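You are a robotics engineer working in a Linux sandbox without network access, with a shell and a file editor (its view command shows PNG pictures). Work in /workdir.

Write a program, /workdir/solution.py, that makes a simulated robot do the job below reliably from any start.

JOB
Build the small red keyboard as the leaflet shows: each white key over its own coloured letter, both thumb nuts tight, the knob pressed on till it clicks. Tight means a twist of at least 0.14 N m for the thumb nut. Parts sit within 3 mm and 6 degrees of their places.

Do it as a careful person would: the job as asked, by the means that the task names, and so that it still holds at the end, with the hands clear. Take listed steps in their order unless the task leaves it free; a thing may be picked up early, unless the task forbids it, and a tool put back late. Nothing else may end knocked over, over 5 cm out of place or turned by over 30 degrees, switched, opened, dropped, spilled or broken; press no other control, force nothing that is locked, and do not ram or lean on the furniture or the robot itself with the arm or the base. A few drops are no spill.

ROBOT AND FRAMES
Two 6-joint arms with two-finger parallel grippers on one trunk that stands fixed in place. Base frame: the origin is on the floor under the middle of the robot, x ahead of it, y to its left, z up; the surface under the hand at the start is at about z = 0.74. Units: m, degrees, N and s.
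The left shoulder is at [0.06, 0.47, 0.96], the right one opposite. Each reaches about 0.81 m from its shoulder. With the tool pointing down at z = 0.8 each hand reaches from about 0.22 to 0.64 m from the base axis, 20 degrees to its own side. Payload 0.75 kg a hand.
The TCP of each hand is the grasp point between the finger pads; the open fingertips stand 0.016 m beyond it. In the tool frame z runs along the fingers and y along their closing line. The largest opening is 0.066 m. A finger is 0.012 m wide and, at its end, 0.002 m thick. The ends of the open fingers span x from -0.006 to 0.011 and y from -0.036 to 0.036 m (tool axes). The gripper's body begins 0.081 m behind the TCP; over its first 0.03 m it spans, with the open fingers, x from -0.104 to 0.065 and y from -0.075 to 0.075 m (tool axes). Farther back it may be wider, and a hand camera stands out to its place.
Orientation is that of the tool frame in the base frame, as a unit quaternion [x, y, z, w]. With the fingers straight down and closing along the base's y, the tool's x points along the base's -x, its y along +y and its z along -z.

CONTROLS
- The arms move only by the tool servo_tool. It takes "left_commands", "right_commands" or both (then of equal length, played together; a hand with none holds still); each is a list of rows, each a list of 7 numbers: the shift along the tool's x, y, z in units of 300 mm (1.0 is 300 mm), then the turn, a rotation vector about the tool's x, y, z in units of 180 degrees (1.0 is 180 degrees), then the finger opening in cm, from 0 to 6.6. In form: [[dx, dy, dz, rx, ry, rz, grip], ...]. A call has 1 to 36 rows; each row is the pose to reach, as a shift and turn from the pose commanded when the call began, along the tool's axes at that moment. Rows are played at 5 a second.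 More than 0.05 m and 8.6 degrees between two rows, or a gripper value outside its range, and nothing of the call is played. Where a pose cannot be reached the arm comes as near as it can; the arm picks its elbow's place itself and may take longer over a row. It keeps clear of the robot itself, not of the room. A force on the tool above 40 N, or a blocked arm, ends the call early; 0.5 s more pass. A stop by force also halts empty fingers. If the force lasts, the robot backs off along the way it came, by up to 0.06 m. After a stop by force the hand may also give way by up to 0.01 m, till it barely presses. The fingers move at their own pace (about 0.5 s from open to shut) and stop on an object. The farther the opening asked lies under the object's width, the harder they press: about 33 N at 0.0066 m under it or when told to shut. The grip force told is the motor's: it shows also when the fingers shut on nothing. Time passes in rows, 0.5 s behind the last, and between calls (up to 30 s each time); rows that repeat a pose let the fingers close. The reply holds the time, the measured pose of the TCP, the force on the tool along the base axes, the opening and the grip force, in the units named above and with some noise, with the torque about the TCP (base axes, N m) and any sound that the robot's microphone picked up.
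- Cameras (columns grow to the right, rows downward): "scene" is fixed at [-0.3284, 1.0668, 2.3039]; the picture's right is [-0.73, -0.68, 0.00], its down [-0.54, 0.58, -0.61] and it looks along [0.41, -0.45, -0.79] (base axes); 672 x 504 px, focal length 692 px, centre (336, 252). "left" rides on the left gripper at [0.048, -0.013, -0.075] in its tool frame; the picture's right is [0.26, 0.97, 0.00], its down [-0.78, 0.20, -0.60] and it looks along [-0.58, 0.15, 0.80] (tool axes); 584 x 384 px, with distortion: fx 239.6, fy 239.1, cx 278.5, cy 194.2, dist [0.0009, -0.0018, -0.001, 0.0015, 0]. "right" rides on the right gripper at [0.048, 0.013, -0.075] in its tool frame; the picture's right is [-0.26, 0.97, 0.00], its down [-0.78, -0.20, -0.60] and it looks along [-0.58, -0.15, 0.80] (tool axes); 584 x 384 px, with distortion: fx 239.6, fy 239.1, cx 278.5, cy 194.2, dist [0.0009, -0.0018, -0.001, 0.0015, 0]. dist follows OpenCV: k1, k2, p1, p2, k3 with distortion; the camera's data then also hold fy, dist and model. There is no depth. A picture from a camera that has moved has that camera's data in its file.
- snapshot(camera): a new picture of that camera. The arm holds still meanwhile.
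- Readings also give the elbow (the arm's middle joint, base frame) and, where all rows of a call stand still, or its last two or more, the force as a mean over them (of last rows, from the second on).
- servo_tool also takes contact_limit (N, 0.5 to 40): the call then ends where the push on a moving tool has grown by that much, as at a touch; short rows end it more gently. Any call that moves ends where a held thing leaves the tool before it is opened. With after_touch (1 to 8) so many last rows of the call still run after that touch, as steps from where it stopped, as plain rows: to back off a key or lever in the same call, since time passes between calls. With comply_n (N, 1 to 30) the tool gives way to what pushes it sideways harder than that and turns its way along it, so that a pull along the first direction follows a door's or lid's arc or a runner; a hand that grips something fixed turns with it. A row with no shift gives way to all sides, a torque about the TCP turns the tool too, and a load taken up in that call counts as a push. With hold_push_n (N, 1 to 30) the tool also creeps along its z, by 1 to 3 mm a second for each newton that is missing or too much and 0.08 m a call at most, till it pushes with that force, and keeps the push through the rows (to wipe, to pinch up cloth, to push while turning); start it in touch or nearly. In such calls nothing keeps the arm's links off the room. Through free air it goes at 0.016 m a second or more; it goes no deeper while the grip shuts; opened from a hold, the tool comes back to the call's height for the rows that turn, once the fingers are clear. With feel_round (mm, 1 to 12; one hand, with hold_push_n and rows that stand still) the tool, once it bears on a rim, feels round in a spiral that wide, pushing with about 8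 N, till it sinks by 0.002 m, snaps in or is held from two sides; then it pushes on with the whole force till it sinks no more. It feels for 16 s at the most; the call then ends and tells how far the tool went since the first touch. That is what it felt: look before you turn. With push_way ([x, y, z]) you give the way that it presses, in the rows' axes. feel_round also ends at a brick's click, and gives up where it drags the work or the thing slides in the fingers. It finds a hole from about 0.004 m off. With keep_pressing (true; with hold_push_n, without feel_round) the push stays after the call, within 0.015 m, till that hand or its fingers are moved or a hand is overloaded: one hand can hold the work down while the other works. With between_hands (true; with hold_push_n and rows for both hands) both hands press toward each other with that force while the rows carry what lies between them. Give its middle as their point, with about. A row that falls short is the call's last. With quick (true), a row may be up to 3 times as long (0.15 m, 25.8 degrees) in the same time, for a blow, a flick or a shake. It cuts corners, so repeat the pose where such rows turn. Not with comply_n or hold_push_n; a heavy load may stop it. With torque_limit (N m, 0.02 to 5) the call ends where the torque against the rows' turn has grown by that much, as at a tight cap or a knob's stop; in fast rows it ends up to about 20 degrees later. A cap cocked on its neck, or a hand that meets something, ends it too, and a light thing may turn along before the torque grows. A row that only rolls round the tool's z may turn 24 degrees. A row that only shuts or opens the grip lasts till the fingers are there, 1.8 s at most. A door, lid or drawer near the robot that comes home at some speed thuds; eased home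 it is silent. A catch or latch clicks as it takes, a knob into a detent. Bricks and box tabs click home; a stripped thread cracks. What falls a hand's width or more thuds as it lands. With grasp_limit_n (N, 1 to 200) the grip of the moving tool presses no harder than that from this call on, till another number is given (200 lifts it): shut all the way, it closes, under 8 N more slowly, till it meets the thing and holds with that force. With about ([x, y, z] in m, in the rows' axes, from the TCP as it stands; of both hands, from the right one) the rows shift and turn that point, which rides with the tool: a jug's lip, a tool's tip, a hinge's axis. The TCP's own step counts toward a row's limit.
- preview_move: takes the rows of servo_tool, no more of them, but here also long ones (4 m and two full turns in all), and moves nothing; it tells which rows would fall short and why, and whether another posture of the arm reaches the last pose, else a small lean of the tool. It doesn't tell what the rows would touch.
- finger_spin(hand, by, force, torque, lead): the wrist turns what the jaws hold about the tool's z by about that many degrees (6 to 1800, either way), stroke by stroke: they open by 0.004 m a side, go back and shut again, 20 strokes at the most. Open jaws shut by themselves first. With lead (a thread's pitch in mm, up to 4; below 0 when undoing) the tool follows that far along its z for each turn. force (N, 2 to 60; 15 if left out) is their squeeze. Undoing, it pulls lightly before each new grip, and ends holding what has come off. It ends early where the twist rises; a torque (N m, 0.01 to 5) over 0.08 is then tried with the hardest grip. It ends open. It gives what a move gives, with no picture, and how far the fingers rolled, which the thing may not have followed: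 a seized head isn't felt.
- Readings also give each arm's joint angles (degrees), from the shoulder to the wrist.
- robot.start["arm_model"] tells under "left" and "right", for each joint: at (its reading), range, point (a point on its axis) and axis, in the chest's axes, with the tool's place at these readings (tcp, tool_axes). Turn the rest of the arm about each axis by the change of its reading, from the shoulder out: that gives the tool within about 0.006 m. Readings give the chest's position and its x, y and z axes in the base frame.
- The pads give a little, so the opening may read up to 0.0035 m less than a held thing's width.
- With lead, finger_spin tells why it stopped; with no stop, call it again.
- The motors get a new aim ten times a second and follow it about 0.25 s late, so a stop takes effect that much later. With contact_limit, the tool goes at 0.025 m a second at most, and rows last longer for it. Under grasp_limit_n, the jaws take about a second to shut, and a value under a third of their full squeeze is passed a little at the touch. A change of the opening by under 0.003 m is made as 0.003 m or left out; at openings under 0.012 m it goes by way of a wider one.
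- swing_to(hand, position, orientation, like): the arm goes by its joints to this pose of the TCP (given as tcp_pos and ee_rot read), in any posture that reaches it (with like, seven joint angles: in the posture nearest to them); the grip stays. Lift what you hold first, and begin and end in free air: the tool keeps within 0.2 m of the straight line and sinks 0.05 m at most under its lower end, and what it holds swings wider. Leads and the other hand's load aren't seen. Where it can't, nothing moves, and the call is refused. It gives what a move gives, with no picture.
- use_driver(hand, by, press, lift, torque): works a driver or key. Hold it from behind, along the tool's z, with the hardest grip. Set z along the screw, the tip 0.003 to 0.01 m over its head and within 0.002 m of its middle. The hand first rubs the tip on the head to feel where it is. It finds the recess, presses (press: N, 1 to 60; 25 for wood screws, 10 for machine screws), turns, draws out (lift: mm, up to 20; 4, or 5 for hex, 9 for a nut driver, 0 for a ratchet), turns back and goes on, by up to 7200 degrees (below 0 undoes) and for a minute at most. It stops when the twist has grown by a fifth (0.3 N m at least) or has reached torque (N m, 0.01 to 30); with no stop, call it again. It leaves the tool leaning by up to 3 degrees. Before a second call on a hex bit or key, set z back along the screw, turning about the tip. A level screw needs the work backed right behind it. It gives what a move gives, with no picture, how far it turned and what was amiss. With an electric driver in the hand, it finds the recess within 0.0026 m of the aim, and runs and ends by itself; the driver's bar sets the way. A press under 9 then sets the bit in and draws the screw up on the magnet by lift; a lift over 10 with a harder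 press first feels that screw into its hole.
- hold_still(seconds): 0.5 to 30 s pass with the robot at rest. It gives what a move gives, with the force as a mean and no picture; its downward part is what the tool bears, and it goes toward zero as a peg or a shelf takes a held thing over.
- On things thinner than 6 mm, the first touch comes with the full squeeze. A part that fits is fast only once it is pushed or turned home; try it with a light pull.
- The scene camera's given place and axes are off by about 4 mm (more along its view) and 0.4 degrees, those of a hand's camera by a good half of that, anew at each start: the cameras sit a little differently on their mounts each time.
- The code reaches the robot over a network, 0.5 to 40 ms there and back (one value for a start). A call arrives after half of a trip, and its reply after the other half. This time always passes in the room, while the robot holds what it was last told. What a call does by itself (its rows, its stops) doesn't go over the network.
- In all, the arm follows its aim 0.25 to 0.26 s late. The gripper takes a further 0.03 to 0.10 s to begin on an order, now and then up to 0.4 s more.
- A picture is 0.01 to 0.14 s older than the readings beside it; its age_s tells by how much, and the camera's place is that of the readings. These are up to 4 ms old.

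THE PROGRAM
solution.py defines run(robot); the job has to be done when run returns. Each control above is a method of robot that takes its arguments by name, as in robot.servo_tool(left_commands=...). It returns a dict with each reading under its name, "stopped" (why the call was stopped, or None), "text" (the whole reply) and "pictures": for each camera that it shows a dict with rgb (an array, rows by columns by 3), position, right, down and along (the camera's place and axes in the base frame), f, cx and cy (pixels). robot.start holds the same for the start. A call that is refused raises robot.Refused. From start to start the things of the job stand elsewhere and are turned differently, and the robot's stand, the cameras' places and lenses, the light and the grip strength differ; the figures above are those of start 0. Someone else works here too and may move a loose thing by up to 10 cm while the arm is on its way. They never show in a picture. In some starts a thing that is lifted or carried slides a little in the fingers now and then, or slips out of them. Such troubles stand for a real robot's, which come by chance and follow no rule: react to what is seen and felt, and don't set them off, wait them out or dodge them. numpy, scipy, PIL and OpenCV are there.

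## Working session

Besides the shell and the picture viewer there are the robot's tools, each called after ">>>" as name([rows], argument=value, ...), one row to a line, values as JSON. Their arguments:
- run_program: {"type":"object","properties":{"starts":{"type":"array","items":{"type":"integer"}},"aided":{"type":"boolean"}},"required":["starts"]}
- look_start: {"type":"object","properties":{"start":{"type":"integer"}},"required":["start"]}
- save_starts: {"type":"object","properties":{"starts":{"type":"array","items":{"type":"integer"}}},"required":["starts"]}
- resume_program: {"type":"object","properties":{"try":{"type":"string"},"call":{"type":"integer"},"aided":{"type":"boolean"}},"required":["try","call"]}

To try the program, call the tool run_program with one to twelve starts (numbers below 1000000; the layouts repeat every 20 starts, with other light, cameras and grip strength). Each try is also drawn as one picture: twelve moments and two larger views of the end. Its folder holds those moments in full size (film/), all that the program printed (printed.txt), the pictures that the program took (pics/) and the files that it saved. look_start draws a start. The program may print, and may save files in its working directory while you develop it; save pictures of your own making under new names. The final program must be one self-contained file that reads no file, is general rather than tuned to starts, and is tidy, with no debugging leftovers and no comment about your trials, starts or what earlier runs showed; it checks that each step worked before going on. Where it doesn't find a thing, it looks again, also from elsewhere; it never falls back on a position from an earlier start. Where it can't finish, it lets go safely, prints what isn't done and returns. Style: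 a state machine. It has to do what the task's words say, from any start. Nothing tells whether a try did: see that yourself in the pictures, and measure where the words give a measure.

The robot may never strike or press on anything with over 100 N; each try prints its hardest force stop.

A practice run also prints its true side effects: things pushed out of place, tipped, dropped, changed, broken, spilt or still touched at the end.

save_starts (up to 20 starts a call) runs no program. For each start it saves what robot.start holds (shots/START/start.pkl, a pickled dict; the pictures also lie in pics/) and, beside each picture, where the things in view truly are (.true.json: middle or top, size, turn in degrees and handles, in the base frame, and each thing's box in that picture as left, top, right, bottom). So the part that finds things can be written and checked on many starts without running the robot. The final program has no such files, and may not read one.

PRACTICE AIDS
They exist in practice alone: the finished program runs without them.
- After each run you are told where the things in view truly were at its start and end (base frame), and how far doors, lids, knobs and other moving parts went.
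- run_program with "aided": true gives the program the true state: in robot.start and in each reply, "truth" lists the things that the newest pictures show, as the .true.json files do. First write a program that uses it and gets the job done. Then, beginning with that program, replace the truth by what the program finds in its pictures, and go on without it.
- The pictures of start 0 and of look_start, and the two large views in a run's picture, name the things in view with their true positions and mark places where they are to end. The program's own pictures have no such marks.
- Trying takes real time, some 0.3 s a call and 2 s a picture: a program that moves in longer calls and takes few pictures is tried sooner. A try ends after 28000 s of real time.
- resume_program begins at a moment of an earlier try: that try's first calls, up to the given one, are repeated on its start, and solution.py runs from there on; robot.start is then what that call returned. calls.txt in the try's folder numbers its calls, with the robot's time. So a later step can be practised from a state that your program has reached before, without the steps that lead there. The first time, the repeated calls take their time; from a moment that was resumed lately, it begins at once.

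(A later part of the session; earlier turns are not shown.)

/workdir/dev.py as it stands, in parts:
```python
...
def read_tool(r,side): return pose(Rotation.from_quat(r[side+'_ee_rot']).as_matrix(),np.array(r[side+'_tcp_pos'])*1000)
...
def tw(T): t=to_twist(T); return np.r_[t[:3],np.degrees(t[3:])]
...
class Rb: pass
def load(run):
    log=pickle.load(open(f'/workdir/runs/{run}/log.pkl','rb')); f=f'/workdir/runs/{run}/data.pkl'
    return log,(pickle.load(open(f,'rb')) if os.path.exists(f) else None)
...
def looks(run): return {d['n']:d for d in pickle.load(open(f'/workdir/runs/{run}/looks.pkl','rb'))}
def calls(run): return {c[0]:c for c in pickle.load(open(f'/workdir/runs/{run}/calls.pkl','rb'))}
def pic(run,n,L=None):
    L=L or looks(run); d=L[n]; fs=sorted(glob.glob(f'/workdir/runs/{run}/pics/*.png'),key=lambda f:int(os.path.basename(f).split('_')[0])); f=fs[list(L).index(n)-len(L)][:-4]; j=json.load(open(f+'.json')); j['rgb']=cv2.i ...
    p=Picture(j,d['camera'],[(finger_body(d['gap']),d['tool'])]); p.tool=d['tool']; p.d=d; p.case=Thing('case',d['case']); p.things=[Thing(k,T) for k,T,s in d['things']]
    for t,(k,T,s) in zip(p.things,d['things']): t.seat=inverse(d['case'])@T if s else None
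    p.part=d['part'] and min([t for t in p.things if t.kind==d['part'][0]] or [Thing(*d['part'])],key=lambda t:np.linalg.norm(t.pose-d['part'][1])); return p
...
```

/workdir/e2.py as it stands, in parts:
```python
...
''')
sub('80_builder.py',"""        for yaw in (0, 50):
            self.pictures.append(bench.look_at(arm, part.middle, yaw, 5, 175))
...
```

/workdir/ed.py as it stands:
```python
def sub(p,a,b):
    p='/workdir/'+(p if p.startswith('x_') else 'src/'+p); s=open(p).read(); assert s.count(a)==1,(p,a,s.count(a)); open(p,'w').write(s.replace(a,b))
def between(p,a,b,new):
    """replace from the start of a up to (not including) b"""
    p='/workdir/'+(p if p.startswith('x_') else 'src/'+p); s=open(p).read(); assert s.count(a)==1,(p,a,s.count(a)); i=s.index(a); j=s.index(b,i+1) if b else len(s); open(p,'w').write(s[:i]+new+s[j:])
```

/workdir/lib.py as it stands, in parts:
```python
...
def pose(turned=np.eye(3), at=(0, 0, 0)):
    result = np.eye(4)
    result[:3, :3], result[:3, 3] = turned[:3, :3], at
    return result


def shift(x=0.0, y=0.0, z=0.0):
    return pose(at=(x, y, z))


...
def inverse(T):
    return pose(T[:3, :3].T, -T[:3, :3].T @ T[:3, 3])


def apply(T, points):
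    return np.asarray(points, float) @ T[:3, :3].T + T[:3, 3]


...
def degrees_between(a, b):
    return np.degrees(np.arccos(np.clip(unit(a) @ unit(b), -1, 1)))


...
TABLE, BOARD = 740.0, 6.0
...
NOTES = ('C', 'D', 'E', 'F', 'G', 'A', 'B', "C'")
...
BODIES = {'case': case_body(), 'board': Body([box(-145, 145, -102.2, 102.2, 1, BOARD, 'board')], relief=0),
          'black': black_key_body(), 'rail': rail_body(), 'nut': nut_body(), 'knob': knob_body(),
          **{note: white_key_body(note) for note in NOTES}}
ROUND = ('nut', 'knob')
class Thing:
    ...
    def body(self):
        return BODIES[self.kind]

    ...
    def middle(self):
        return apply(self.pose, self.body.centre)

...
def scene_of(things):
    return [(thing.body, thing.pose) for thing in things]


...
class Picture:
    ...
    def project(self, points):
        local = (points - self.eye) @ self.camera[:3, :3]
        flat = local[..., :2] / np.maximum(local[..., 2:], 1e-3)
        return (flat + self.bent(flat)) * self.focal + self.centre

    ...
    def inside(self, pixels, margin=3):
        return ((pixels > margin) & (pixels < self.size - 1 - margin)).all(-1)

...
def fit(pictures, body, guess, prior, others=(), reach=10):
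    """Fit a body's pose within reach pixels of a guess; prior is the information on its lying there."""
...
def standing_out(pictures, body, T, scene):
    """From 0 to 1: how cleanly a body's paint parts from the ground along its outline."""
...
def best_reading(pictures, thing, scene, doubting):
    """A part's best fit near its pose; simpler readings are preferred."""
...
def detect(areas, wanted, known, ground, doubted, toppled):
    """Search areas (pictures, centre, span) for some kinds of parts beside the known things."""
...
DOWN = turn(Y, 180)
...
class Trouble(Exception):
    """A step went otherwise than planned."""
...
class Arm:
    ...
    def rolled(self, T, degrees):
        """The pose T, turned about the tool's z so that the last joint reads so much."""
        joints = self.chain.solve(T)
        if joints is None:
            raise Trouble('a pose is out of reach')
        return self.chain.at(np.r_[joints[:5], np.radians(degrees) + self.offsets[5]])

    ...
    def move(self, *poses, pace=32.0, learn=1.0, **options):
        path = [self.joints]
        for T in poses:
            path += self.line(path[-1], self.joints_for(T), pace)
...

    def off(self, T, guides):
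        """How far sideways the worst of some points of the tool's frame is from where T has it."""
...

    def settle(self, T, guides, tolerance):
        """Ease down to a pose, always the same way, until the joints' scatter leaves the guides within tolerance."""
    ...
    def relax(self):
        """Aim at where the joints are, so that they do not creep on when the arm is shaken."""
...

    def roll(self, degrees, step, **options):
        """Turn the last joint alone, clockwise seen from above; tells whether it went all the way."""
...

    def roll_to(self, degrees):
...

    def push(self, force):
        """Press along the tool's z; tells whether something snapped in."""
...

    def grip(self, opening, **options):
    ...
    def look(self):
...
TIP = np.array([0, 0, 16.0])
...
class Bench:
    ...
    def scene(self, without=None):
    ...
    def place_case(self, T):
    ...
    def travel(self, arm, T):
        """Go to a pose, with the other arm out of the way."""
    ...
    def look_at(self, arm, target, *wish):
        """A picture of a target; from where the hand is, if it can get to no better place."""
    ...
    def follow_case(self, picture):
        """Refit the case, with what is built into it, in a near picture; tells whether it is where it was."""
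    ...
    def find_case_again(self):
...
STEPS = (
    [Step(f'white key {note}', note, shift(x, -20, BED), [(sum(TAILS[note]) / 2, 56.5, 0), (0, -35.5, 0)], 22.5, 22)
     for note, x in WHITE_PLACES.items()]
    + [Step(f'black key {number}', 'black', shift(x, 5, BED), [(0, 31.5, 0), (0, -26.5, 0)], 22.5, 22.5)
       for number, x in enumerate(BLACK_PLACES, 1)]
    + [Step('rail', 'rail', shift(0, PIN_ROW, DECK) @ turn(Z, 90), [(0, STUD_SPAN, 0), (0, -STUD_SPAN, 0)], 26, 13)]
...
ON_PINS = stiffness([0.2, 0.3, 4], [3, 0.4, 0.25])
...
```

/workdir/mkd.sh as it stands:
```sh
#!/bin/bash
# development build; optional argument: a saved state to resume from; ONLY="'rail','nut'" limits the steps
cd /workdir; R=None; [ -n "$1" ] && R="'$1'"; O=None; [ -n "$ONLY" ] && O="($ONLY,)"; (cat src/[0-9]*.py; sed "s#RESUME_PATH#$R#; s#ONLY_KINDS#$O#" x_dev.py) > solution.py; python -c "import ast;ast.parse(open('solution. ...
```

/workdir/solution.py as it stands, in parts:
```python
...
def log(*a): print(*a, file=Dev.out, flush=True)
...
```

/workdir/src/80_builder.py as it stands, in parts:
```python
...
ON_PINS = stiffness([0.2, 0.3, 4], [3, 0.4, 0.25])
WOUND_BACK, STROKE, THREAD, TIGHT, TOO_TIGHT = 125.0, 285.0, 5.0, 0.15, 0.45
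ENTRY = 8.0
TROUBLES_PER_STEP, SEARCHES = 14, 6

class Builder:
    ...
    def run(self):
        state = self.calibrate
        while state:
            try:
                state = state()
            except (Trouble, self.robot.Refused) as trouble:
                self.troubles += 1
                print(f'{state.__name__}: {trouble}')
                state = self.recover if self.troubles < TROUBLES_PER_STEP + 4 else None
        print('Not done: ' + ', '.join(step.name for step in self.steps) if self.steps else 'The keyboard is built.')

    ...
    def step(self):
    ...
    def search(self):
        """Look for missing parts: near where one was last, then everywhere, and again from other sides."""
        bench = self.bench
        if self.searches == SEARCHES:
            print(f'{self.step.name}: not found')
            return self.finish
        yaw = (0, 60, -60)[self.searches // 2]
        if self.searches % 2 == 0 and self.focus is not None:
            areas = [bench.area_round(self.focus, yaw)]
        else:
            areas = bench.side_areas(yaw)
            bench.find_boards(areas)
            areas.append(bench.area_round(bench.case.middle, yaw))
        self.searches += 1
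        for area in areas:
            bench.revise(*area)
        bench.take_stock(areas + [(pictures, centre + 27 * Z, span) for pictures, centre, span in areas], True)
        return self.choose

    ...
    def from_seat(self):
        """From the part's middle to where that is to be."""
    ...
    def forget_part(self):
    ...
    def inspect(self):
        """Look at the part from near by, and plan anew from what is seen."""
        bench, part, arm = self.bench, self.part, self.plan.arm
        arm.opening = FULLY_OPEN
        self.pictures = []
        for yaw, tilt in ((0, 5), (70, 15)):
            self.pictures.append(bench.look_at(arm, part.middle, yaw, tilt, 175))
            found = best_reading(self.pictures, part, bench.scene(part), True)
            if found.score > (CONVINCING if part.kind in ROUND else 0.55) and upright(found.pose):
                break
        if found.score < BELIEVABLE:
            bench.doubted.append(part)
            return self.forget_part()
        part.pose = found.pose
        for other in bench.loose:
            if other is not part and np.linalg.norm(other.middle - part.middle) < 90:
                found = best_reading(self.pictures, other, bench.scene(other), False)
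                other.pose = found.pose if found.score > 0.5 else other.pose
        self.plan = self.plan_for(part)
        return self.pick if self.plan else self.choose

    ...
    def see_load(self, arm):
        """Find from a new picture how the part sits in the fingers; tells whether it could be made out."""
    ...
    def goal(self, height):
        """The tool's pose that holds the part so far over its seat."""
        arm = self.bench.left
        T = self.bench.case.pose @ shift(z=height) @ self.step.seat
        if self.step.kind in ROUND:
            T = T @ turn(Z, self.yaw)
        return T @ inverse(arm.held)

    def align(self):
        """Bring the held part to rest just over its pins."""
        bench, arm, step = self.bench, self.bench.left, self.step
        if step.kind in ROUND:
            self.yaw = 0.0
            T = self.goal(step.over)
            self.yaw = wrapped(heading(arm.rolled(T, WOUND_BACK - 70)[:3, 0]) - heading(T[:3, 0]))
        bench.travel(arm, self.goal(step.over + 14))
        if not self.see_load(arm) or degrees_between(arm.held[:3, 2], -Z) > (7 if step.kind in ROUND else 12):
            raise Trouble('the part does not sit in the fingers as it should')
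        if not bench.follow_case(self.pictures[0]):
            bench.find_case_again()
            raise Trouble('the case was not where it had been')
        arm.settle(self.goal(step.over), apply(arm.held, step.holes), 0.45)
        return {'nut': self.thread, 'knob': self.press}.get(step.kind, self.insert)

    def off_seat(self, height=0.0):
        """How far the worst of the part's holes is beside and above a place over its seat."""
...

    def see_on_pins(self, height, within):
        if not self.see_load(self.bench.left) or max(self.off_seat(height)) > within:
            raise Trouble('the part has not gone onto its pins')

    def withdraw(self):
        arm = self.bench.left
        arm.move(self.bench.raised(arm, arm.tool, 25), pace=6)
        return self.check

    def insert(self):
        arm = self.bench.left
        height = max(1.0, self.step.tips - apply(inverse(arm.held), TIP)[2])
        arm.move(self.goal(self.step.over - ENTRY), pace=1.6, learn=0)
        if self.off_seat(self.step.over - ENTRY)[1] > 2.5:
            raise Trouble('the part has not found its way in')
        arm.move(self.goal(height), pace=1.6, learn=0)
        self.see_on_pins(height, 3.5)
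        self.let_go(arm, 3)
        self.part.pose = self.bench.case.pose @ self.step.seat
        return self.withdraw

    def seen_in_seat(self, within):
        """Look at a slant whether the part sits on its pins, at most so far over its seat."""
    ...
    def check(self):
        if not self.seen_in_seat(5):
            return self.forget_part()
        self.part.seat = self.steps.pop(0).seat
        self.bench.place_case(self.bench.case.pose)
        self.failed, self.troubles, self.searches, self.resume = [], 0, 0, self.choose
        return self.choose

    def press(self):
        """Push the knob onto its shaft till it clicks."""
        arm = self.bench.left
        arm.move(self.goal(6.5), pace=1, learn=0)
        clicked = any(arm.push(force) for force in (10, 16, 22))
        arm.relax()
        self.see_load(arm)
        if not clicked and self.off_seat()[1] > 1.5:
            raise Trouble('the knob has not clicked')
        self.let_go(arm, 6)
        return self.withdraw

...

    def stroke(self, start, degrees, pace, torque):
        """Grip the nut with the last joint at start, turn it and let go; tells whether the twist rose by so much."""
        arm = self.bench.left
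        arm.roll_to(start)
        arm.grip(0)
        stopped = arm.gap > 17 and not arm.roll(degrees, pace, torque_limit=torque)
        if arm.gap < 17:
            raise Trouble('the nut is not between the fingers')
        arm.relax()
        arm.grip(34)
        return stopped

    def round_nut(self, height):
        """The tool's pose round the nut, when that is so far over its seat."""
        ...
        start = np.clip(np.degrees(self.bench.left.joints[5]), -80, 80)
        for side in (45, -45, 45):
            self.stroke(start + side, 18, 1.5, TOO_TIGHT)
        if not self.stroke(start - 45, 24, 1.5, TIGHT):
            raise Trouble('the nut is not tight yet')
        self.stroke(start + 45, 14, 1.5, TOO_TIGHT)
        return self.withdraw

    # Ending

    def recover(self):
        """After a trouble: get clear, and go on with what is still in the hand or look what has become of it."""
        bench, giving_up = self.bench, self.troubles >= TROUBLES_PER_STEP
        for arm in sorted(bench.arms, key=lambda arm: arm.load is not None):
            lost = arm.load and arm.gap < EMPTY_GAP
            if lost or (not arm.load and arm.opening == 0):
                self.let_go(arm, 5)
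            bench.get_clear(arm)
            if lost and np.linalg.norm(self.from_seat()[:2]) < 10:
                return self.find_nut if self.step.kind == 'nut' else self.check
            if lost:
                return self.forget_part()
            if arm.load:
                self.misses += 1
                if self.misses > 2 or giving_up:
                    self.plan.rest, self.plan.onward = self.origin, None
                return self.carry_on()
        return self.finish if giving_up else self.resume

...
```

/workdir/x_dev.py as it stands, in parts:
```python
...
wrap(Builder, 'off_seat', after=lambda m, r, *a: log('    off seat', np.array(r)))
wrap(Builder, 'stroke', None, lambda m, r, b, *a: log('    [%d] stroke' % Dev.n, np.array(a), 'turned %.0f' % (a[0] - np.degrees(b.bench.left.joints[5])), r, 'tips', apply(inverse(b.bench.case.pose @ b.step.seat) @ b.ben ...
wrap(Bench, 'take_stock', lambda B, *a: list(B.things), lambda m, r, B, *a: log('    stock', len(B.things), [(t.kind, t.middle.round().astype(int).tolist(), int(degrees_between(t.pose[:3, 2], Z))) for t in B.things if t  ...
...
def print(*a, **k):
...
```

View /workdir/v/a.png

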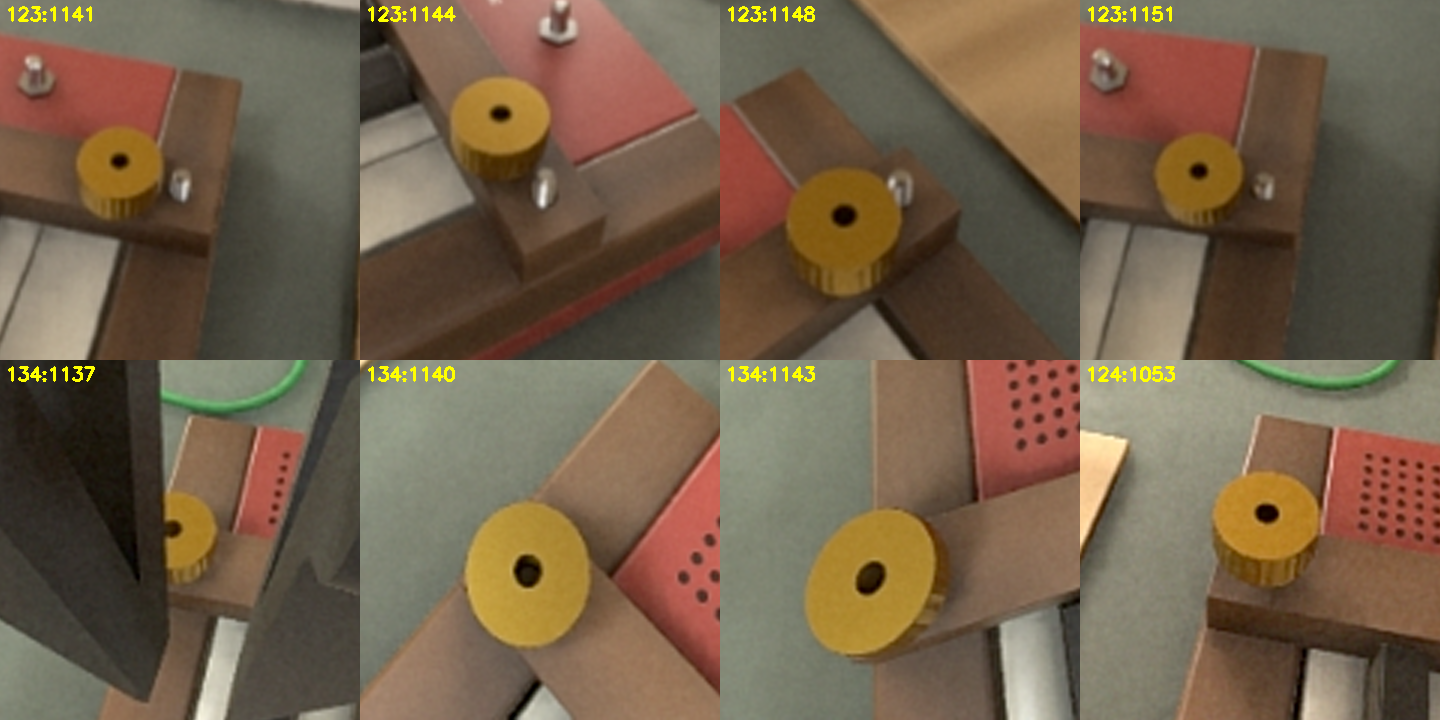

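```bash
cd /workdir; export OMP_NUM_THREADS=1 OPENBLAS_NUM_THREADS=1; cat > t_hi.py <<'EOF'
from dev import *
for run,ns,kind in (('030_start123',(1151,1154,1157),'nut'),('030_start134',(1137,1140,1143),'nut')):
    L=looks(run); P=[pic(run,n,L) for n in ns]; p=P[-1]; c=apply(p.case.pose,(108*(1 if '123' in run else -1),36,0)); t=time.time()
    for lv in (6,33,48):
        f=detect([(P,np.r_[c[:2],TABLE+lv],150)],[kind],p.things+[p.case],lambda x:TABLE,[],True)
        print(run,lv,[(apply(inverse(p.case.pose),x.middle),degrees_between(x.pose[:3,2],Z).round(),round(best_reading(P,x,scene_of(p.things+[p.case]),False).score,2)) for x in f],'%.0fs'%(time.time()-t))
EOF
python t_hi.py; cat > t_win.py <<'EOF'
from dev import *
np.set_printoptions(precision=1)
A=[]
for run in sorted(os.listdir('runs')):
    f=f'runs/{run}/trials.pkl'
    if not os.path.exists(f): continue
    T=pickle.load(open(f,'rb'))
    for name in sorted({t['name'] for t in T}):
        ts=[t for t in T if t['name']==name]; h=tw(inverse(ts[0]['grasp'])@inverse(ts[0]['held']))
        ok=lambda t:t['after'][:,2].max()<17.0
        xs=sorted([(t['before'][:,0].mean(),ok(t)) for t in ts if t['d'][1]==0]); ys=sorted([(t['before'][:,1].mean(),ok(t)) for t in ts if t['d'][1]!=0])
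        g=ts[0]['grasp']; print(run[-3:],name[-1],'y%3d %s'%(g[1,3],'F' if g[1,0]<0 else 'R'),'dy%.1f roll%.1f yaw%.1f pitch%.1f'%(h[1],h[3],h[5],h[4]),' '.join('%.1f%s'%(x,'+' if o else '.') for x,o in xs),'|',' '.join('%.1f%s'%(x,'+' if o else '.') for x,o in ys))
EOF
python t_win.py
```

```text
030_start123 6 [] 0s
030_start123 33 [] 4s
030_start123 48 [(array([91.3 , 33.81, 56.67]), np.float64(2.0), np.float64(0.72))] 9s
030_start134 6 [] 2s
030_start134 33 [] 4s
030_start134 48 [] 9s
120 1 y-24 F dy0.3 roll0.2 yaw-0.1 pitch0.6 -1.3+ -1.1+ -0.4+ 0.1+ 0.4+ 0.9. | -2.9. 1.1+
120 2 y -8 F dy0.3 roll0.3 yaw0.3 pitch0.0 -2.6. -1.3+ -0.5. -0.1. 1.0. 1.3. | -1.6. 1.1.
120 3 y -8 F dy0.4 roll-0.3 yaw0.1 pitch-0.6 -1.6+ -1.3+ -0.1+ -0.1+ 0.9. 2.1. | -1.3+ 1.9+
120 4 y-24 F dy0.2 roll0.3 yaw-0.2 pitch0.7 -1.6+ -0.8+ -0.2+ 0.1+ 1.2. 1.6. | -3.4. 1.5+
120 5 y -8 F dy0.7 roll1.4 yaw-0.3 pitch0.4 -1.4+ -1.3. -0.3+ -0.1. 1.1+ 1.6. | -3.0. 3.0.
122 1 y-24 F dy0.2 roll0.4 yaw-0.1 pitch-0.2 -2.3+ -1.1+ -1.0+ 0.4+ 1.4+ 1.4. | -1.9. 2.1+
122 2 y -8 F dy-0.0 roll-0.0 yaw0.0 pitch-0.8 -2.1. -1.4+ -0.7+ 1.0. 1.0. 1.5. | -1.8. 1.0.
122 3 y -8 F dy0.2 roll0.2 yaw0.0 pitch-1.1 -1.6+ -1.4+ -0.2+ 0.4+ 0.5+ 1.1. | -1.6. 1.8.
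122 4 y -8 F dy0.3 roll1.2 yaw-0.2 pitch-2.7 -1.3+ -0.8+ -0.6+ 0.7. 1.3+ 1.5. | -1.5. 1.2+
122 5 y-24 F dy0.7 roll2.6 yaw-0.9 pitch0.6 -1.9. -1.1+ -0.9+ 0.5+ 1.1+ 1.4+ | -1.1. 2.1+
123 1 y -8 F dy-0.2 roll-0.1 yaw-0.5 pitch-1.1 -1.4+ -1.3+ -0.3+ 0.2+ 1.1. 1.5+ | -3.0. 1.7+
123 2 y  6 R dy-0.3 roll-1.8 yaw-1.0 pitch0.1 -1.9. -1.4+ -1.1+ 0.3+ 1.1. 1.3+ | -1.4. 1.3.
123 3 y -8 F dy-0.3 roll-0.2 yaw-0.5 pitch-0.6 -1.7+ -1.4+ -0.4. 0.5+ 0.8. 1.8. | -2.1. 2.1.
123 4 y-24 F dy-0.3 roll0.6 yaw0.3 pitch-0.4 -1.8+ -1.2. -1.0+ 0.0+ 0.9. 1.4. | -2.6. 1.0+
123 5 y -8 F dy-0.2 roll0.6 yaw0.0 pitch1.8 -2.1. -0.8+ -0.8. 0.3. 0.8+ 2.2. | -1.9. 2.2+
124 1 y -8 F dy0.1 roll0.7 yaw-0.1 pitch-0.4 -1.7+ -1.2+ -0.3. 0.3. 1.0. 1.2. | -0.9. 2.5.
124 2 y -8 F dy-0.2 roll-0.1 yaw-0.1 pitch-0.7 -1.7+ -1.0+ -0.9+ 0.4+ 0.7+ 1.1+ | -1.4+ 1.1+
124 3 y -8 F dy-0.1 roll-0.1 yaw-0.3 pitch-0.8 -1.7+ -1.5+ -0.6+ 0.7+ 0.9. 1.5+ | -2.4. 2.1+
124 4 y -8 F dy0.1 roll0.9 yaw-0.4 pitch0.1 -1.9+ -1.2+ -0.2+ 0.3. 0.5. 1.4. | -1.4. 1.2+
124 5 y  5 F dy-0.2 roll0.0 yaw-0.1 pitch0.1 -1.6+ -1.1+ -1.0+ 0.3+ 0.7+ 2.0. | -2.2. 1.1.
127 1 y -8 F dy0.3 roll0.3 yaw-0.7 pitch-0.3 -1.7+ -1.1+ -0.5+ 0.5. 0.5+ 1.7. | -2.5. 1.7.
127 2 y -8 F dy0.3 roll0.7 yaw-0.4 pitch-0.3 -1.3+ -1.1+ -0.7. 0.3. 1.0. 2.0. | -2.8. 1.5+
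127 3 y -8 F dy0.4 roll0.7 yaw-0.4 pitch-0.5 -1.9. -1.1+ -0.8+ 0.9. 1.0. 1.2. | -2.2. 1.4+
127 4 y -8 F dy0.3 roll0.9 yaw-0.1 pitch-1.0 -2.1+ -1.2+ 0.5. 0.6. 0.7. 1.4. | -1.4. 1.4+
127 5 y -8 F dy0.4 roll1.3 yaw0.4 pitch0.2 -2.1. -0.8+ -0.6+ -0.2. 0.7+ 1.7. | -2.7+ 1.8+
128 1 y -8 F dy0.3 roll0.5 yaw-0.4 pitch-0.5 -1.4+ -1.1+ -1.1+ 0.0+ 0.8+ 1.0+ | -1.1+ 2.7.
128 2 y-24 F dy-0.1 roll-0.2 yaw0.1 pitch0.6 -1.4+ -1.1+ -0.9+ -0.2. 0.7+ 1.9. | -1.2. 1.9+
128 3 y-24 F dy-0.1 roll-0.3 yaw-0.4 pitch-0.2 -2.0. -1.7. -0.5+ 0.3+ 1.0. 1.2. | -2.2. 2.1+
128 4 y -8 F dy0.2 roll0.6 yaw-0.2 pitch-0.1 -1.8+ -1.4+ -0.5+ 0.4. 0.8. 1.2+ | -2.6. 2.1+
128 5 y -8 F dy0.1 roll0.4 yaw-0.2 pitch0.7 -2.3. -1.3+ -0.7. 0.3. 0.5. 1.2. | -2.0. 2.7+
131 1 y -8 F dy0.2 roll0.9 yaw-0.4 pitch-3.1 -1.7+ -1.4+ -0.3+ 0.4+ 1.1. 1.7. | -2.7. 2.3.
131 2 y -8 F dy0.2 roll-0.8 yaw-0.0 pitch0.3 -0.0+ 0.4. 0.6+ | -1.3+
131 3 y -8 F dy0.0 roll0.4 yaw-0.4 pitch-0.6 -2.0+ -0.9+ -0.9+ 0.0+ 1.0+ 1.3. | -1.7+ 2.1.
131 4 y-24 F dy-0.2 roll0.3 yaw-0.3 pitch-3.1 -1.6+ -1.0+ -0.5+ 0.9. 0.9. 1.4. | -2.2+ 2.6.
131 5 y -8 F dy-0.1 roll0.2 yaw-0.4 pitch0.2 -1.9+ -0.9+ -0.8+ 0.3+ 0.5+ 0.6+ | -1.0. 0.8+
134 1 y -8 F dy0.2 roll-0.7 yaw0.1 pitch0.1 -1.3. -1.2+ -0.7+ -0.0. 0.7+ 2.0+ | -1.5+ 2.2.
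134 2 y -8 F dy0.3 roll-0.8 yaw0.2 pitch-0.1 -2.0. -1.0. -0.4. 0.6+ 0.6+ 1.9. | -2.9+ 2.4+
134 3 y -8 F dy-0.5 roll-2.9 yaw0.3 pitch-1.9 -1.6+ -1.4+ -0.8+ 0.1+ 0.3+ 1.3+ | -2.4. 1.2.
134 4 y -8 F dy-0.1 roll-0.2 yaw0.2 pitch-0.8 -1.7+ -1.0+ -0.7+ 1.1. 1.2. 1.6. | -1.9. 1.9+
134 5 y -8 F dy0.2 roll0.5 yaw-0.3 pitch-1.1 -1.6+ -0.8+ -0.1+ 0.6. 0.8+ 1.4. | -1.9. 1.6+
```

```bash
cd /workdir; export OMP_NUM_THREADS=1 OPENBLAS_NUM_THREADS=1; cat > t_win2.py <<'EOF'
from dev import *
np.set_printoptions(precision=2)
R=[]
for run in sorted(os.listdir('runs')):
    f=f'runs/{run}/trials.pkl'
    if not os.path.exists(f): continue
    for t in pickle.load(open(f,'rb')):
        h=tw(inverse(t['grasp'])@inverse(t['held'])); b,a=t['before'],t['after']
        R.append((a[:,2].max()<17,*b[:,0],b[:,1].mean(),*a[:,0],a[:,1].mean(),a[:,2].mean(),h[3],int(t['name'][-1]),t['force'][2],t['d'][1]!=0,b[:,2].mean(),h[1]))
R=np.array(R); ok=R[:,0]>0; x=R[:,1:3].mean(1); y=R[:,3]; xs=R[:,11]==0
print('n',len(R),'z after ok',np.percentile(R[ok,7],[5,50,95]),'fail',np.percentile(R[~ok,7],[5,25,50,75,95]),'force',np.percentile(R[ok,10],[5,50,95]),np.percentile(R[~ok,10],[5,50,95]),'z before',np.percentile(R[:,12],[5,50,95]))
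print('drift fail x',(R[~ok,4:6]-R[~ok,1:3]).mean(0),(R[~ok,4:6]-R[~ok,1:3]).std(0),'y',(R[~ok,6]-y[~ok]).mean(),(R[~ok,6]-y[~ok]).std())
print('drift ok x',(R[ok,4:6]-R[ok,1:3]).mean(0),(R[ok,4:6]-R[ok,1:3]).std(0),'y',(R[ok,6]-y[ok]).mean(),(R[ok,6]-y[ok]).std())
for lo in np.arange(-2.5,2.5,.5):
    m=xs&(x>=lo)&(x<lo+.5); print('x %.1f n%d ok %.2f'%(lo+.25,m.sum(),ok[m].mean() if m.any() else 0),'after',R[m&ok,4:6].mean(0) if (m&ok).any() else '', 'fail z',np.sort(R[m&~ok,7]).round(1)[:9])
for lo in np.arange(-3.5,3,1):
    m=(~xs|(np.abs(x+.3)<.8))&(y>=lo)&(y<lo+1); print('y %.1f n%d ok %.2f'%(lo+.5,m.sum(),ok[m].mean() if m.any() else 0))
from scipy.optimize import minimize
def model(F):
    def nll(p):
        c=p[0]+F@p[5:]; px=1/(1+np.exp((np.abs(x-c)-p[1])/p[2])); py=1/(1+np.exp((np.abs(y-p[3])-p[4])/.5)); q=np.clip(px*py,1e-3,1-1e-3)
        return -(ok*np.log(q)+~ok*np.log(1-q)).sum()
    r=minimize(nll,np.r_[-.8,1.2,.3,.8,2,np.zeros(F.shape[1])],method='Nelder-Mead',options=dict(maxiter=20000,maxfev=20000)); return r.fun.round(1),r.x
print(model(np.zeros((len(R),0)))); print('roll',model(R[:,8:9])); print('dy',model(R[:,13:14])); print('keys',model(np.array([R[:,9]==k for k in (2,3,4,5)]).T*1.)); print('yaw',model((R[:,1]-R[:,2])[:,None]))
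EOF
python t_win2.py
```

```text
n 316 z after ok [13.72 14.97 16.4 ] fail [17.35 17.95 18.6  19.43 20.47] force [-1.03  0.4   3.45] [ 4.1  7.5 12.3] z before [21.42 22.36 23.17]
drift fail x [0.95 0.94] [0.66 0.61] y 1.0014566180209583 0.775177073885062
drift ok x [0.35 0.38] [0.66 0.6 ] y 0.45296165270522853 0.7050944768477532
x -2.2 n7 ok 0.29 after [-0.79 -1.  ] fail z [17.  17.1 18.2 18.5 19.7]
x -1.8 n24 ok 0.79 after [-0.81 -0.83] fail z [17.1 18.6 18.8 20.1 20.2]
x -1.2 n41 ok 0.90 after [-0.6  -0.61] fail z [18.  18.6 20.4 20.7]
x -0.8 n27 ok 0.89 after [-0.33 -0.34] fail z [17.6 17.8 18. ]
x -0.2 n23 ok 0.61 after [-0.08  0.02] fail z [17.  17.1 17.7 17.7 18.3 19.  19.  19.9 20.2]
x 0.2 n29 ok 0.69 after [0.33 0.46] fail z [16.9 17.5 17.6 17.7 17.7 18.1 18.3 19.8 20.5]
x 0.8 n34 ok 0.50 after [0.75 0.84] fail z [17.4 17.5 17.6 17.6 17.7 18.  18.2 18.2 18.4]
x 1.2 n35 ok 0.31 after [0.67 0.74] fail z [17.4 17.6 17.6 18.1 18.2 18.3 18.4 18.4 19.1]
x 1.8 n13 ok 0.08 after [1.79 1.86] fail z [17.4 17.7 18.  18.7 18.9 18.9 19.  19.  19. ]
x 2.2 n3 ok 0.00 after  fail z [18.4 18.6 19.8]
y -3.0 n11 ok 0.18
y -2.0 n17 ok 0.18
y -1.0 n23 ok 0.57
y 0.0 n75 ok 0.73
y 1.0 n17 ok 0.71
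y 2.0 n21 ok 0.67
y 3.0 n4 ok 0.25
(np.float64(175.2), array([-0.97,  1.63,  0.67,  0.5 ,  2.17]))
roll (np.float64(174.9), array([-0.94,  1.63,  0.66,  0.49,  2.15, -0.09]))
dy (np.float64(175.2), array([-0.97,  1.63,  0.67,  0.5 ,  2.17, -0.  ]))
keys (np.float64(172.7), array([-0.98,  1.63,  0.62,  0.5 ,  2.11, -0.2 ,  0.14, -0.19,  0.47]))
yaw (np.float64(175.2), array([-0.97,  1.63,  0.67,  0.5 ,  2.17, -0.  ]))
```

```bash
cd /workdir; export OMP_NUM_THREADS=1 OPENBLAS_NUM_THREADS=1; for d in runs/030_*; do awk '/CHOOSE/{s=$3" "$4" "$5} /off seat/{o=$0} /!!!.*insert/{printf "%s %s;", s, substr(o,14)} END{print ""}' $d/dev.txt; done; cat > t_drift.py <<'EOF'
from dev import *
np.set_printoptions(precision=2)
D={}
for run in sorted(os.listdir('runs')):
    if run[:3] not in sys.argv[1:]: continue
    C=calls(run); L=looks(run); prev=''
    for n,(_,st,name,kw,r,_) in C.items():
        if st in('insert','thread','press') and prev=='align' and name=='servo_tool':
            d=L[max(k for k in L if k<n)]; kind=d['part'][0]; kind='white' if kind in NOTES else kind
            a,b=(apply(read_tool(q,'left'),(0,0,28)) for q in (C[n-1][4],r)); v=d['case'][:3,:3].T@(b-a)
            D.setdefault(kind,[]).append(np.r_[v,r['left_ft_force'][2]-C[n-1][4]['left_ft_force'][2]])
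        prev=st
for k,v in D.items():
    v=np.array(v); free=v[:,2]<-5.5; print(k,len(v),free.sum(),'free',v[free].mean(0),v[free].std(0),'z',np.sort(v[:,2])[-8:])
EOF
python t_drift.py 030; grep -h -B3 -A6 "knob has not" runs/030_start122/dev.txt | cut -c1-130
```

```text
black key 3 [2.2 5.8];black key 5 [2.1 5. ];
black key 2 [1.2 4.9];black key 3 [1.6 5.3];black key 3 [1.  5.2];black key 3 [3.9 7.3];black key 3 [1.7 4.7];

black key 1 [2.2 5.8];black key 4 [1.7 4.3];black key 4 [2.  4.9];
black key 2 [1.7 3.4];black key 4 [2.2 2.8];rail   [2.1 7.2];
black key 1 [2.7 5.2];black key 2 [1.2 3.6];black key 4 [1.2 3.6];black key 4 [2.1 4.5];black key 5 [1.  4.2];black key 5 [0.7 4.2];
white key F [0.5 5.5];black key 1 [2.6 6. ];black key 2 [0.2 0.9];
black key 3 [2.5 5.7];black key 3 [1.3 5.3];black key 4 [2.2 4.7];black key 4 [2.6 4.7];
white 65 63 free [ 0.18 -0.14 -7.85  0.04] [0.53 0.57 0.89 0.85] z [-6.7  -6.6  -6.6  -6.2  -6.   -5.9  -5.41 -2.3 ]
black 63 38 free [ 0.23  0.22 -7.56  0.08] [0.52 0.67 0.91 0.82] z [-2.7  -2.7  -2.49 -2.39 -2.38 -2.3  -2.19 -1.58]
rail 9 8 free [ 0.26 -0.39 -7.7   0.4 ] [0.5  0.41 0.56 0.81] z [-8.2  -8.1  -7.8  -7.8  -7.79 -7.   -6.6  -1.9 ]
nut 17 10 free [-0.04 -0.22 -6.34  2.86] [0.18 0.38 0.4  2.13] z [-5.8  -4.81 -4.7  -4.4  -3.9  -3.3  -2.7  -0.3 ]
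knob 7 3 free [ 0.44 -0.81 -6.16 -0.  ] [0.68 0.11 0.49 0.67] z [-6.79 -6.1  -5.6  -5.21 -5.11 -3.   -2.8 ]
    [1630] see_load 0.72/35 [-0.7 -0.1  0.3 -2.9  3.4  0.2]
    held True [ 4.2  0.9 -1.6  3.6 -5.9  0.1]
    off seat [15.5  2. ]
!!! 1630 press: the knob has not clicked
1630 RECOVER
1631 ALIGN
    [1636] see_load 0.66/38 [ 0.2 -0.4  0.8  2.  -0.7  0. ]
    held True [ 3.   0.8 -0.9  2.9 -3.9  0.1]
    [1636] follow_case 0.75/625 [-0.5 -0.9  1.2 -0.  -0.1  0. ]
    settle 3 calls 0.31
```

```bash
cd /workdir; export OMP_NUM_THREADS=1 OPENBLAS_NUM_THREADS=1; cat > t_seat.py <<'EOF'
from dev import *
np.set_printoptions(precision=2)
S={}
for run in sys.argv[1:]:
    L=looks(run)
    for n,d in L.items():
        if d['state'] not in('check','extra'): continue
        p=pic(run,n,L); built=[t for t in p.things if t.seat is not None]; k=len(built)-(d['part'][0]=='nut' and p.part.seat is not None)
        B=Rb(); B.things=p.things; B.case=p.case; B.loose=[t for t in p.things if t.seat is None]; B.place_case=lambda T:Bench.place_case(B,T); Bench.follow_case(B,p)
        for kk,tag in ((k,'in'),(k+1,'empty')):
            if kk>=len(STEPS): continue
            st=STEPS[kk]; T=p.case.pose@st.seat; sc=scene_of([t for t in p.things if t is not p.part or tag=='empty']+[p.case])
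            if tag=='empty' and not (p.inside(p.project(apply(T,BODIES[st.kind].centre)),40) and st.kind!='rail'): continue
            f=fit([p],BODIES[st.kind],T,ON_PINS,sc,14); off=apply(f.pose,st.holes)-apply(T,st.holes)
            S.setdefault(('white' if st.kind in NOTES else st.kind,tag),[]).append((f.score,off[:,2].max(),np.linalg.norm(off[:,:2],axis=1).max(),f.extent,standing_out([p],BODIES[st.kind],f.pose,sc),int(run[-3:]),n))
for k,v in sorted(S.items()):
    v=np.array(v); print(k,len(v),'score',np.percentile(v[:,0],[0,10,50,90,100]),'z',np.percentile(v[:,1],[0,10,50,90,100]).round(1),'side max %.1f'%v[:,2].max(),'stand',np.percentile(v[:,4],[0,10,50,90,100]))
    if k[1]=='empty': print('    passing',v[(v[:,0]>.5)&(np.abs(v[:,1])<5)].round(2).tolist()[:8])
    else: print('    failing',v[~((v[:,0]>.5)&(np.abs(v[:,1])<5))].round(2).tolist()[:8])
EOF
(python t_seat.py 030_start12{0,2,3,4} > /tmp/s1.txt &) ; python t_seat.py 030_start1{27,28,31,34} > /tmp/s2.txt; sleep 5; cat /tmp/s1.txt /tmp/s2.txt | cut -c1-260
```

```text
('black', 'empty') 32 score [0.39 0.42 0.55 0.64 0.68] z [-9.3 -8.7 -7.4 -5.1 10.7] side max 0.3 stand [0.47 0.6  0.72 0.81 0.83]
    passing []
('black', 'in') 44 score [0.39 0.53 0.67 0.72 0.78] z [-0.2 -0.   0.7  2.7  3.3] side max 0.7 stand [0.88 0.91 0.96 0.98 0.99]
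    failing [[0.39, 0.7, 0.15, 109.64, 0.93, 120.0, 930.0], [0.42, 0.08, 0.12, 99.71, 0.91, 123.0, 516.0], [0.42, 0.07, 0.06, 95.81, 0.94, 123.0, 904.0], [0.44, 1.18, 0.27, 98.11, 0.94, 124.0, 971.0]]
('knob', 'empty') 27 score [0.18 0.19 0.26 0.32 0.33] z [-7.8 -6.9  7.   8.9  9.2] side max 0.2 stand [0.   0.   0.25 0.35 0.43]
    passing []
('knob', 'in') 9 score [0.78 0.78 0.8  0.82 0.82] z [-0.2 -0.2 -0.1  0.3  0.5] side max 0.2 stand [0.75 0.81 0.93 0.99 1.  ]
    failing []
('nut', 'empty') 16 score [0.   0.   0.09 0.28 0.42] z [-12.7  -5.7   0.    1.5   2.2] side max 0.2 stand [0. 0. 0. 0. 0.]
    passing []
('nut', 'in') 47 score [0.72 0.74 0.8  0.83 0.84] z [0.1 0.2 0.6 5.  5.6] side max 0.2 stand [0.89 0.93 0.95 1.   1.  ]
    failing [[0.8, 5.65, 0.03, 38.82, 0.99, 122.0, 1433.0], [0.74, 5.39, 0.11, 39.07, 0.93, 123.0, 999.0], [0.72, 5.53, 0.04, 39.04, 0.94, 124.0, 1060.0], [0.82, 5.63, 0.1, 38.05, 1.0, 124.0, 1289.0]]
('rail', 'in') 12 score [0.73 0.76 0.79 0.81 0.81] z [-0.   0.1  0.4  1.3  1.9] side max 0.9 stand [0.34 0.35 0.48 0.62 0.66]
    failing []
('white', 'empty') 28 score [0.28 0.31 0.38 0.49 0.51] z [-10.9  -9.9   1.2   5.6  13.9] side max 0.9 stand [0.   0.   0.19 0.65 0.71]
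    passing [[0.51, 0.67, 0.74, 78.87, 0.67, 124.0, 342.0]]
('white', 'in') 32 score [0.81 0.83 0.84 0.87 0.87] z [-0.3 -0.3  0.   0.4  0.6] side max 0.9 stand [0.98 0.99 1.   1.   1.  ]
    failing []
('black', 'empty') 32 score [0.37 0.41 0.52 0.61 0.63] z [-12.1  -8.6  -7.1  -3.5  11.4] side max 0.4 stand [0.41 0.54 0.71 0.81 0.86]
    passing []
('black', 'in') 44 score [0.39 0.52 0.68 0.74 0.77] z [-1.8 -0.6  1.   3.   3.2] side max 0.9 stand [0.85 0.9  0.97 0.99 0.99]
    failing [[0.4, 1.72, 0.07, 110.51, 0.92, 131.0, 740.0], [0.39, 1.71, 0.34, 110.62, 0.95, 131.0, 979.0], [0.43, 0.29, 0.13, 101.22, 0.92, 134.0, 563.0]]
('knob', 'empty') 27 score [0.14 0.17 0.23 0.28 0.3 ] z [-5.1  6.   6.8  9.9 10.1] side max 0.2 stand [0.   0.08 0.31 0.43 0.48]
    passing []
('knob', 'in') 9 score [0.77 0.78 0.79 0.82 0.82] z [-0.5 -0.3  0.   0.2  0.2] side max 0.3 stand [0.77 0.77 0.89 0.99 0.99]
    failing []
('nut', 'empty') 22 score [0.   0.   0.   0.28 0.43] z [-5.3  0.   0.   3.6  4.2] side max 0.2 stand [0. 0. 0. 0. 0.]
    passing []
('nut', 'in') 56 score [0.68 0.74 0.78 0.83 0.84] z [-0.2 -0.   0.6  4.6  5.9] side max 0.5 stand [0.87 0.93 0.96 1.   1.  ]
    failing [[0.68, 5.46, 0.04, 38.98, 0.95, 127.0, 1038.0], [0.83, 5.01, 0.02, 38.94, 0.98, 128.0, 1115.0], [0.82, 5.88, 0.19, 38.13, 1.0, 131.0, 1167.0]]
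('rail', 'in') 12 score [0.72 0.78 0.8  0.82 0.83] z [0.2 0.4 1.1 2.5 3.3] side max 0.6 stand [0.43 0.46 0.51 0.65 0.67]
    failing []
('white', 'empty') 28 score [0.26 0.32 0.37 0.48 0.53] z [-8.7 -8.1  3.4  5.   8.2] side max 0.6 stand [0.   0.   0.18 0.63 0.74]
    passing []
('white', 'in') 32 score [0.79 0.8  0.84 0.87 0.87] z [-0.6 -0.3 -0.   0.3  0.8] side max 0.8 stand [0.98 0.99 1.   1.   1.  ]
    failing []
```

```bash
cd /workdir; export OMP_NUM_THREADS=1 OPENBLAS_NUM_THREADS=1; cat > t_cm.py <<'EOF'
from dev import *
# true moves of the case, by state
for run in sys.argv[1:]:
    C=calls(run); last=None; out=[]
    for n,(_,st,name,kw,r,_) in C.items():
        c=[t for t in r.get('truth',[]) if 'case' in t['name']]
        if not c: continue
        v=np.r_[np.array(c[0]['centre'][:2])*1000,c[0]['yaw']]
        if last is not None and (np.abs(v-last)>1.5).any(): out.append('%d %s %s'%(n,st[:6],(v-last).round().astype(int).tolist())); last=v
        if last is None: last=v
    print(run[-3:],'; '.join(out))
EOF
python t_cm.py $(ls runs | grep 030_) | tr -d ' ' | cut -c1-700; python t_cl.py 030_start120 1555 1565
```

```text
1201425thread[2,0,-1];1431run_do[-2,0,-1];1522tighte[-2,-1,-1];1527tighte[-1,2,0];1555tighte[-2,0,-1];1560tighte[1,-2,1];1565tighte[-5,4,-3];1601tighte[-4,3,-2]
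1221419thread[-2,1,0];1465run_do[2,-1,1]
123983recove[-6,7,4];1127thread[-2,2,0];1130recove[-2,1,-1]
1241087run_do[0,2,0];1335run_do[2,-1,1]
1271006recove[-4,3,2];1296run_do[-2,0,1];1431tighte[-2,1,1];1437tighte[2,-1,-1];1441tighte[-2,0,1];1518thread[-5,3,-2];1521thread[11,-21,1];1574run_do[1,-2,1];1679tighte[-6,5,-3];1714tighte[-2,-1,-1];1719tighte[0,2,0];1757tighte[-2,0,-1];1806tighte[-1,2,0]
1281176tighte[-1,2,1]
1311099tighte[0,2,0];1274tighte[-2,0,-1]
134
1555 serv 3 rows [0. 0. 0. 0. 0. 0. 0.]  tcp [435.8 157.1 811.4] j [  1.5  59.8 124.6] f [-0.7  0.8 -0.3] tz -0.02 gap 20.4 g 20 
1556 serv 14 rows [ 0.  0.  0.  0.  0. 18.  0.] {'torque_limit': 0.45} tcp [432.9 155.1 811.2] j [  1.5  59.9 107.5] f [ 4.  -5.   2.5] tz 0.19 gap 18.4 g 21 
1557 serv 2 rows [ 3.2  0.8 -0.1  0.1  0.1 -1.5  0. ]  tcp [432.8 155.  811.2] j [  1.3  59.9 108.3] f [ 4.6 -3.3  0.9] tz -0.15 gap 18.4 g 21 
1558 serv 3 rows [ 0.  0.  0.  0.  0.  0. 34.]  tcp [432.7 154.3 811.1] j [  1.5  59.8 108.5] f [ 2.3 -1.  -0.3] tz -0.08 gap 34.4 g 0 
1559 serv 5 rows [ 0.   0.   0.   0.   0.  73.5 34. ]  tcp [429.8 156.7 811.3] j [ 1.5 60.9 35.8] f [-6.   5.6  2.4] tz 0.20 gap 35.2 g 2 
1560 serv 3 rows [0. 0. 0. 0. 0. 0. 0.]  tcp [432.6 161.6 811.1] j [ 1.2 61.1 35.7] f [-2.7  4.   4.8] tz 0.15 gap 20.8 g 20 
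1561 serv 14 rows [ 0.  0.  0.  0.  0. 18.  0.] {'torque_limit': 0.45} tcp [431.4 164.  810.9] j [ 1.1 61.4 18.3] f [-7.9  8.4  6.9] tz 0.43 gap 19.2 g 21 
1562 serv 2 rows [ 4.9  7.7  0.2 -0.8  1.5 -2.7  0. ]  tcp [431.2 164.1 811. ] j [ 1.  61.5 18.9] f [-3.6  4.2 -0.3] tz -0.23 gap 19.2 g 21 
1563 serv 3 rows [ 0.  0.  0.  0.  0.  0. 34.]  tcp [430.9 164.5 811.1] j [ 0.9 61.7 19.4] f [-4.7  4.4  0.2] tz -0.07 gap 34.0 g 0 
1564 serv 6 rows [   0.     0.     0.     0.     0.  -105.6   34. ]  tcp [425.  152.8 811.9] j [  1.7  61.1 124.5] f [-4.4 -1.5 -2.6] tz -0.26 gap 34.8 g 2 
1565 serv 3 rows [0. 0. 0. 0. 0. 0. 0.]  tcp [426.8 152.3 812.6] j [  1.9  60.9 124.6] f [-1.  -5.8 -1.3] tz -0.10 gap 12.0 g 21 
```

```bash
cd /workdir; cat > /tmp/e3.py <<'EOF'
from ed import *
f='80_builder.py'
between(f,'''    def stroke(self, start''','''    # Ending''','''    def round_nut(self, roll, deeper=0.0):
        """The tool's pose round the nut on its stud, with the nut so far from the tool's axis toward the pads' middle."""
        nut = self.bench.case.pose @ self.step.seat
        return self.bench.left.rolled(nut @ shift(z=5) @ DOWN @ shift(*-TIP), roll) @ shift(x=-deeper)

    def stroke(self, start, deeper, degrees, pace, torque):
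        """Grip the nut with the last joint at start, turn it and let go; tells whether the twist rose by so much."""
        arm, goal = self.bench.left, self.round_nut(start, deeper)
        arm.roll_to(start)
        if np.linalg.norm(apply(arm.tool, TIP) - apply(goal, TIP)) > 1.7:
            arm.move(goal, pace=1.5, learn=0.4)
            arm.relax()
        arm.grip(0)
        stopped = arm.gap > 17 and not arm.roll(degrees, pace, torque_limit=torque)
        if arm.gap < 17:
            raise Trouble('the nut is not between the fingers')
        arm.grip(ROUND_NUT)
        return stopped

    def thread(self):
        """Set the nut on its stud and give it the first turn, in which it finds the thread."""
        arm = self.bench.left
        arm.move(self.goal(THREAD - 1), pace=1, learn=0)
        arm.roll(STROKE, 8.2, torque_limit=0.1)
        if not self.seen_on_pins(THREAD - 0.5, 2.4):
            arm.roll_to(WOUND_BACK)
            raise Trouble('the nut has not found its thread')
        arm.load, self.part.seat, self.resume = None, self.step.seat, self.find_nut
        arm.grip(ROUND_NUT)
        return self.run_down

    def find_nut(self):
        """Look whether the nut is on its stud, and bring the open fingers round it again."""
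        arm = self.bench.left
        self.bench.find_case_again()
        if not self.seen_in_seat(THREAD + 3):
            return self.forget_part()
        self.part.seat, self.resume = self.step.seat, self.find_nut
        goal, arm.opening = self.round_nut(WOUND_BACK), ROUND_NUT
        self.bench.travel(arm, shift(z=30) @ goal)
        arm.settle(shift(z=17) @ goal, [TIP], 0.8)
        arm.move(goal, pace=3, learn=0)
        return self.run_down

    def run_down(self):
        """Spin the nut down its stud till the twist rises."""
        if not any(self.stroke(WOUND_BACK, 0, STROKE, 8.2, 0.07) for _ in range(11)):
            raise Trouble('the nut does not come to a stop')
        return self.tighten

    def tighten(self):
        """Turn the nut in short strokes till the pads slip, and try its twist.

        The hand springs back after a stop, so a plain stroke comes last.
        """
        self.bench.follow_case(self.bench.left.look())
        for start in (-110, -70, -30, 10):
            self.stroke(start, 2.5, 15, 1.5, TOO_TIGHT)
        if not any(self.stroke(start, 2.5, 24, 1.5, TIGHT) for start in (50, 85)):
            raise Trouble('the nut is not tight yet')
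        self.stroke(120, 2.5, 12, 1.5, TOO_TIGHT)
        return self.withdraw

''')
sub(f,'''WOUND_BACK, STROKE, THREAD, TIGHT, TOO_TIGHT = 125.0, 285.0, 5.0, 0.15, 0.45
ENTRY = 8.0
''','''WOUND_BACK, STROKE, THREAD, ROUND_NUT, TIGHT, TOO_TIGHT = 125.0, 285.0, 5.0, 40.0, 0.17, 0.45
ENTRY, SLOT_AIMS = 8.0, ((-1.0, 0.4), (-0.4, 0.8), (-1.4, 0.2), (0.3, 0.4))
''')
between(f,'''    def see_on_pins(self''','''    def withdraw''','''    def seen_on_pins(self, height, within):
        return self.see_load(self.bench.left) and max(self.off_seat(height)) < within

''')
sub(f,'''        self.see_on_pins(height, 3.5)
''','''        if not self.seen_on_pins(height, 3.5):
            raise Trouble('the part has not gone onto its pins')
''')
sub(f,'''        """The tool's pose that holds the part so far over its seat."""
        arm = self.bench.left
        T = self.bench.case.pose @ shift(z=height) @ self.step.seat
''','''        """The tool's pose that holds the part so far over its seat; each try aims a little otherwise at a narrow slot."""
        arm = self.bench.left
        aim = SLOT_AIMS[self.misses] if self.step.kind == 'black' and height > ENTRY else (0, 0)
        T = self.bench.case.pose @ shift(*aim, height) @ self.step.seat
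''')
sub(f,"arm.rolled(T, WOUND_BACK - 70)","arm.rolled(T, WOUND_BACK if step.kind == 'nut' else 55)")
sub(f,"if self.misses > 2 or giving_up:","if self.misses >= len(SLOT_AIMS) or giving_up:")
sub(f,"np.linalg.norm(self.from_seat()[:2]) < 10:","np.linalg.norm(self.from_seat()[:2]) < 30:")
sub(f,'''        clicked = any(arm.push(force) for force in (10, 16, 22))
''','''        clicked = any(self.off_seat()[0] < 4 and arm.push(force) for force in (10, 16, 22))
''')
sub(f,'''        if not clicked and self.off_seat()[1] > 1.5:''','''        if self.off_seat()[0] > 4 or (not clicked and self.off_seat()[1] > 1.5):''')
between(f,'''        self.pictures = []
        for yaw in (-60, 50, -20)''','''        self.troubles += 1
        print(f'{self.step.name}: not seen''','''        for yaw in (-60, 50, -90) if part.kind in NOTES + ('black',) else (0, 50, -50):
            picture = bench.look_at(arm, apply(bench.case.pose @ self.step.seat, part.body.centre), yaw, -15, 170)
            bench.follow_case(picture)
            found = fit([picture], part.body, bench.case.pose @ self.step.seat, ON_PINS, bench.scene(part), 14)
            part.pose = found.pose
            if found.score > 0.55 and self.off_seat()[0] < 3 and -3 < self.off_seat()[1] < within:
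                return True
''')
sub(f,"if not self.seen_in_seat(5):","if not self.seen_in_seat(2.5 if self.step.kind in ROUND else 4.2):")
sub(f,"areas + [(pictures, centre + 27 * Z, span) for pictures, centre, span in areas], True)","[(pictures, centre + up * Z, span) for pictures, centre, span in areas for up in (0, 27, 42)], True)")
sub('x_dev.py',"'turned %.0f' % (a[0] -","'turned %.0f' % (a[0] -")
EOF
python /tmp/e3.py; ONLY="'rail','nut','knob'" ./mkd.sh
```

```text
(no output)
```

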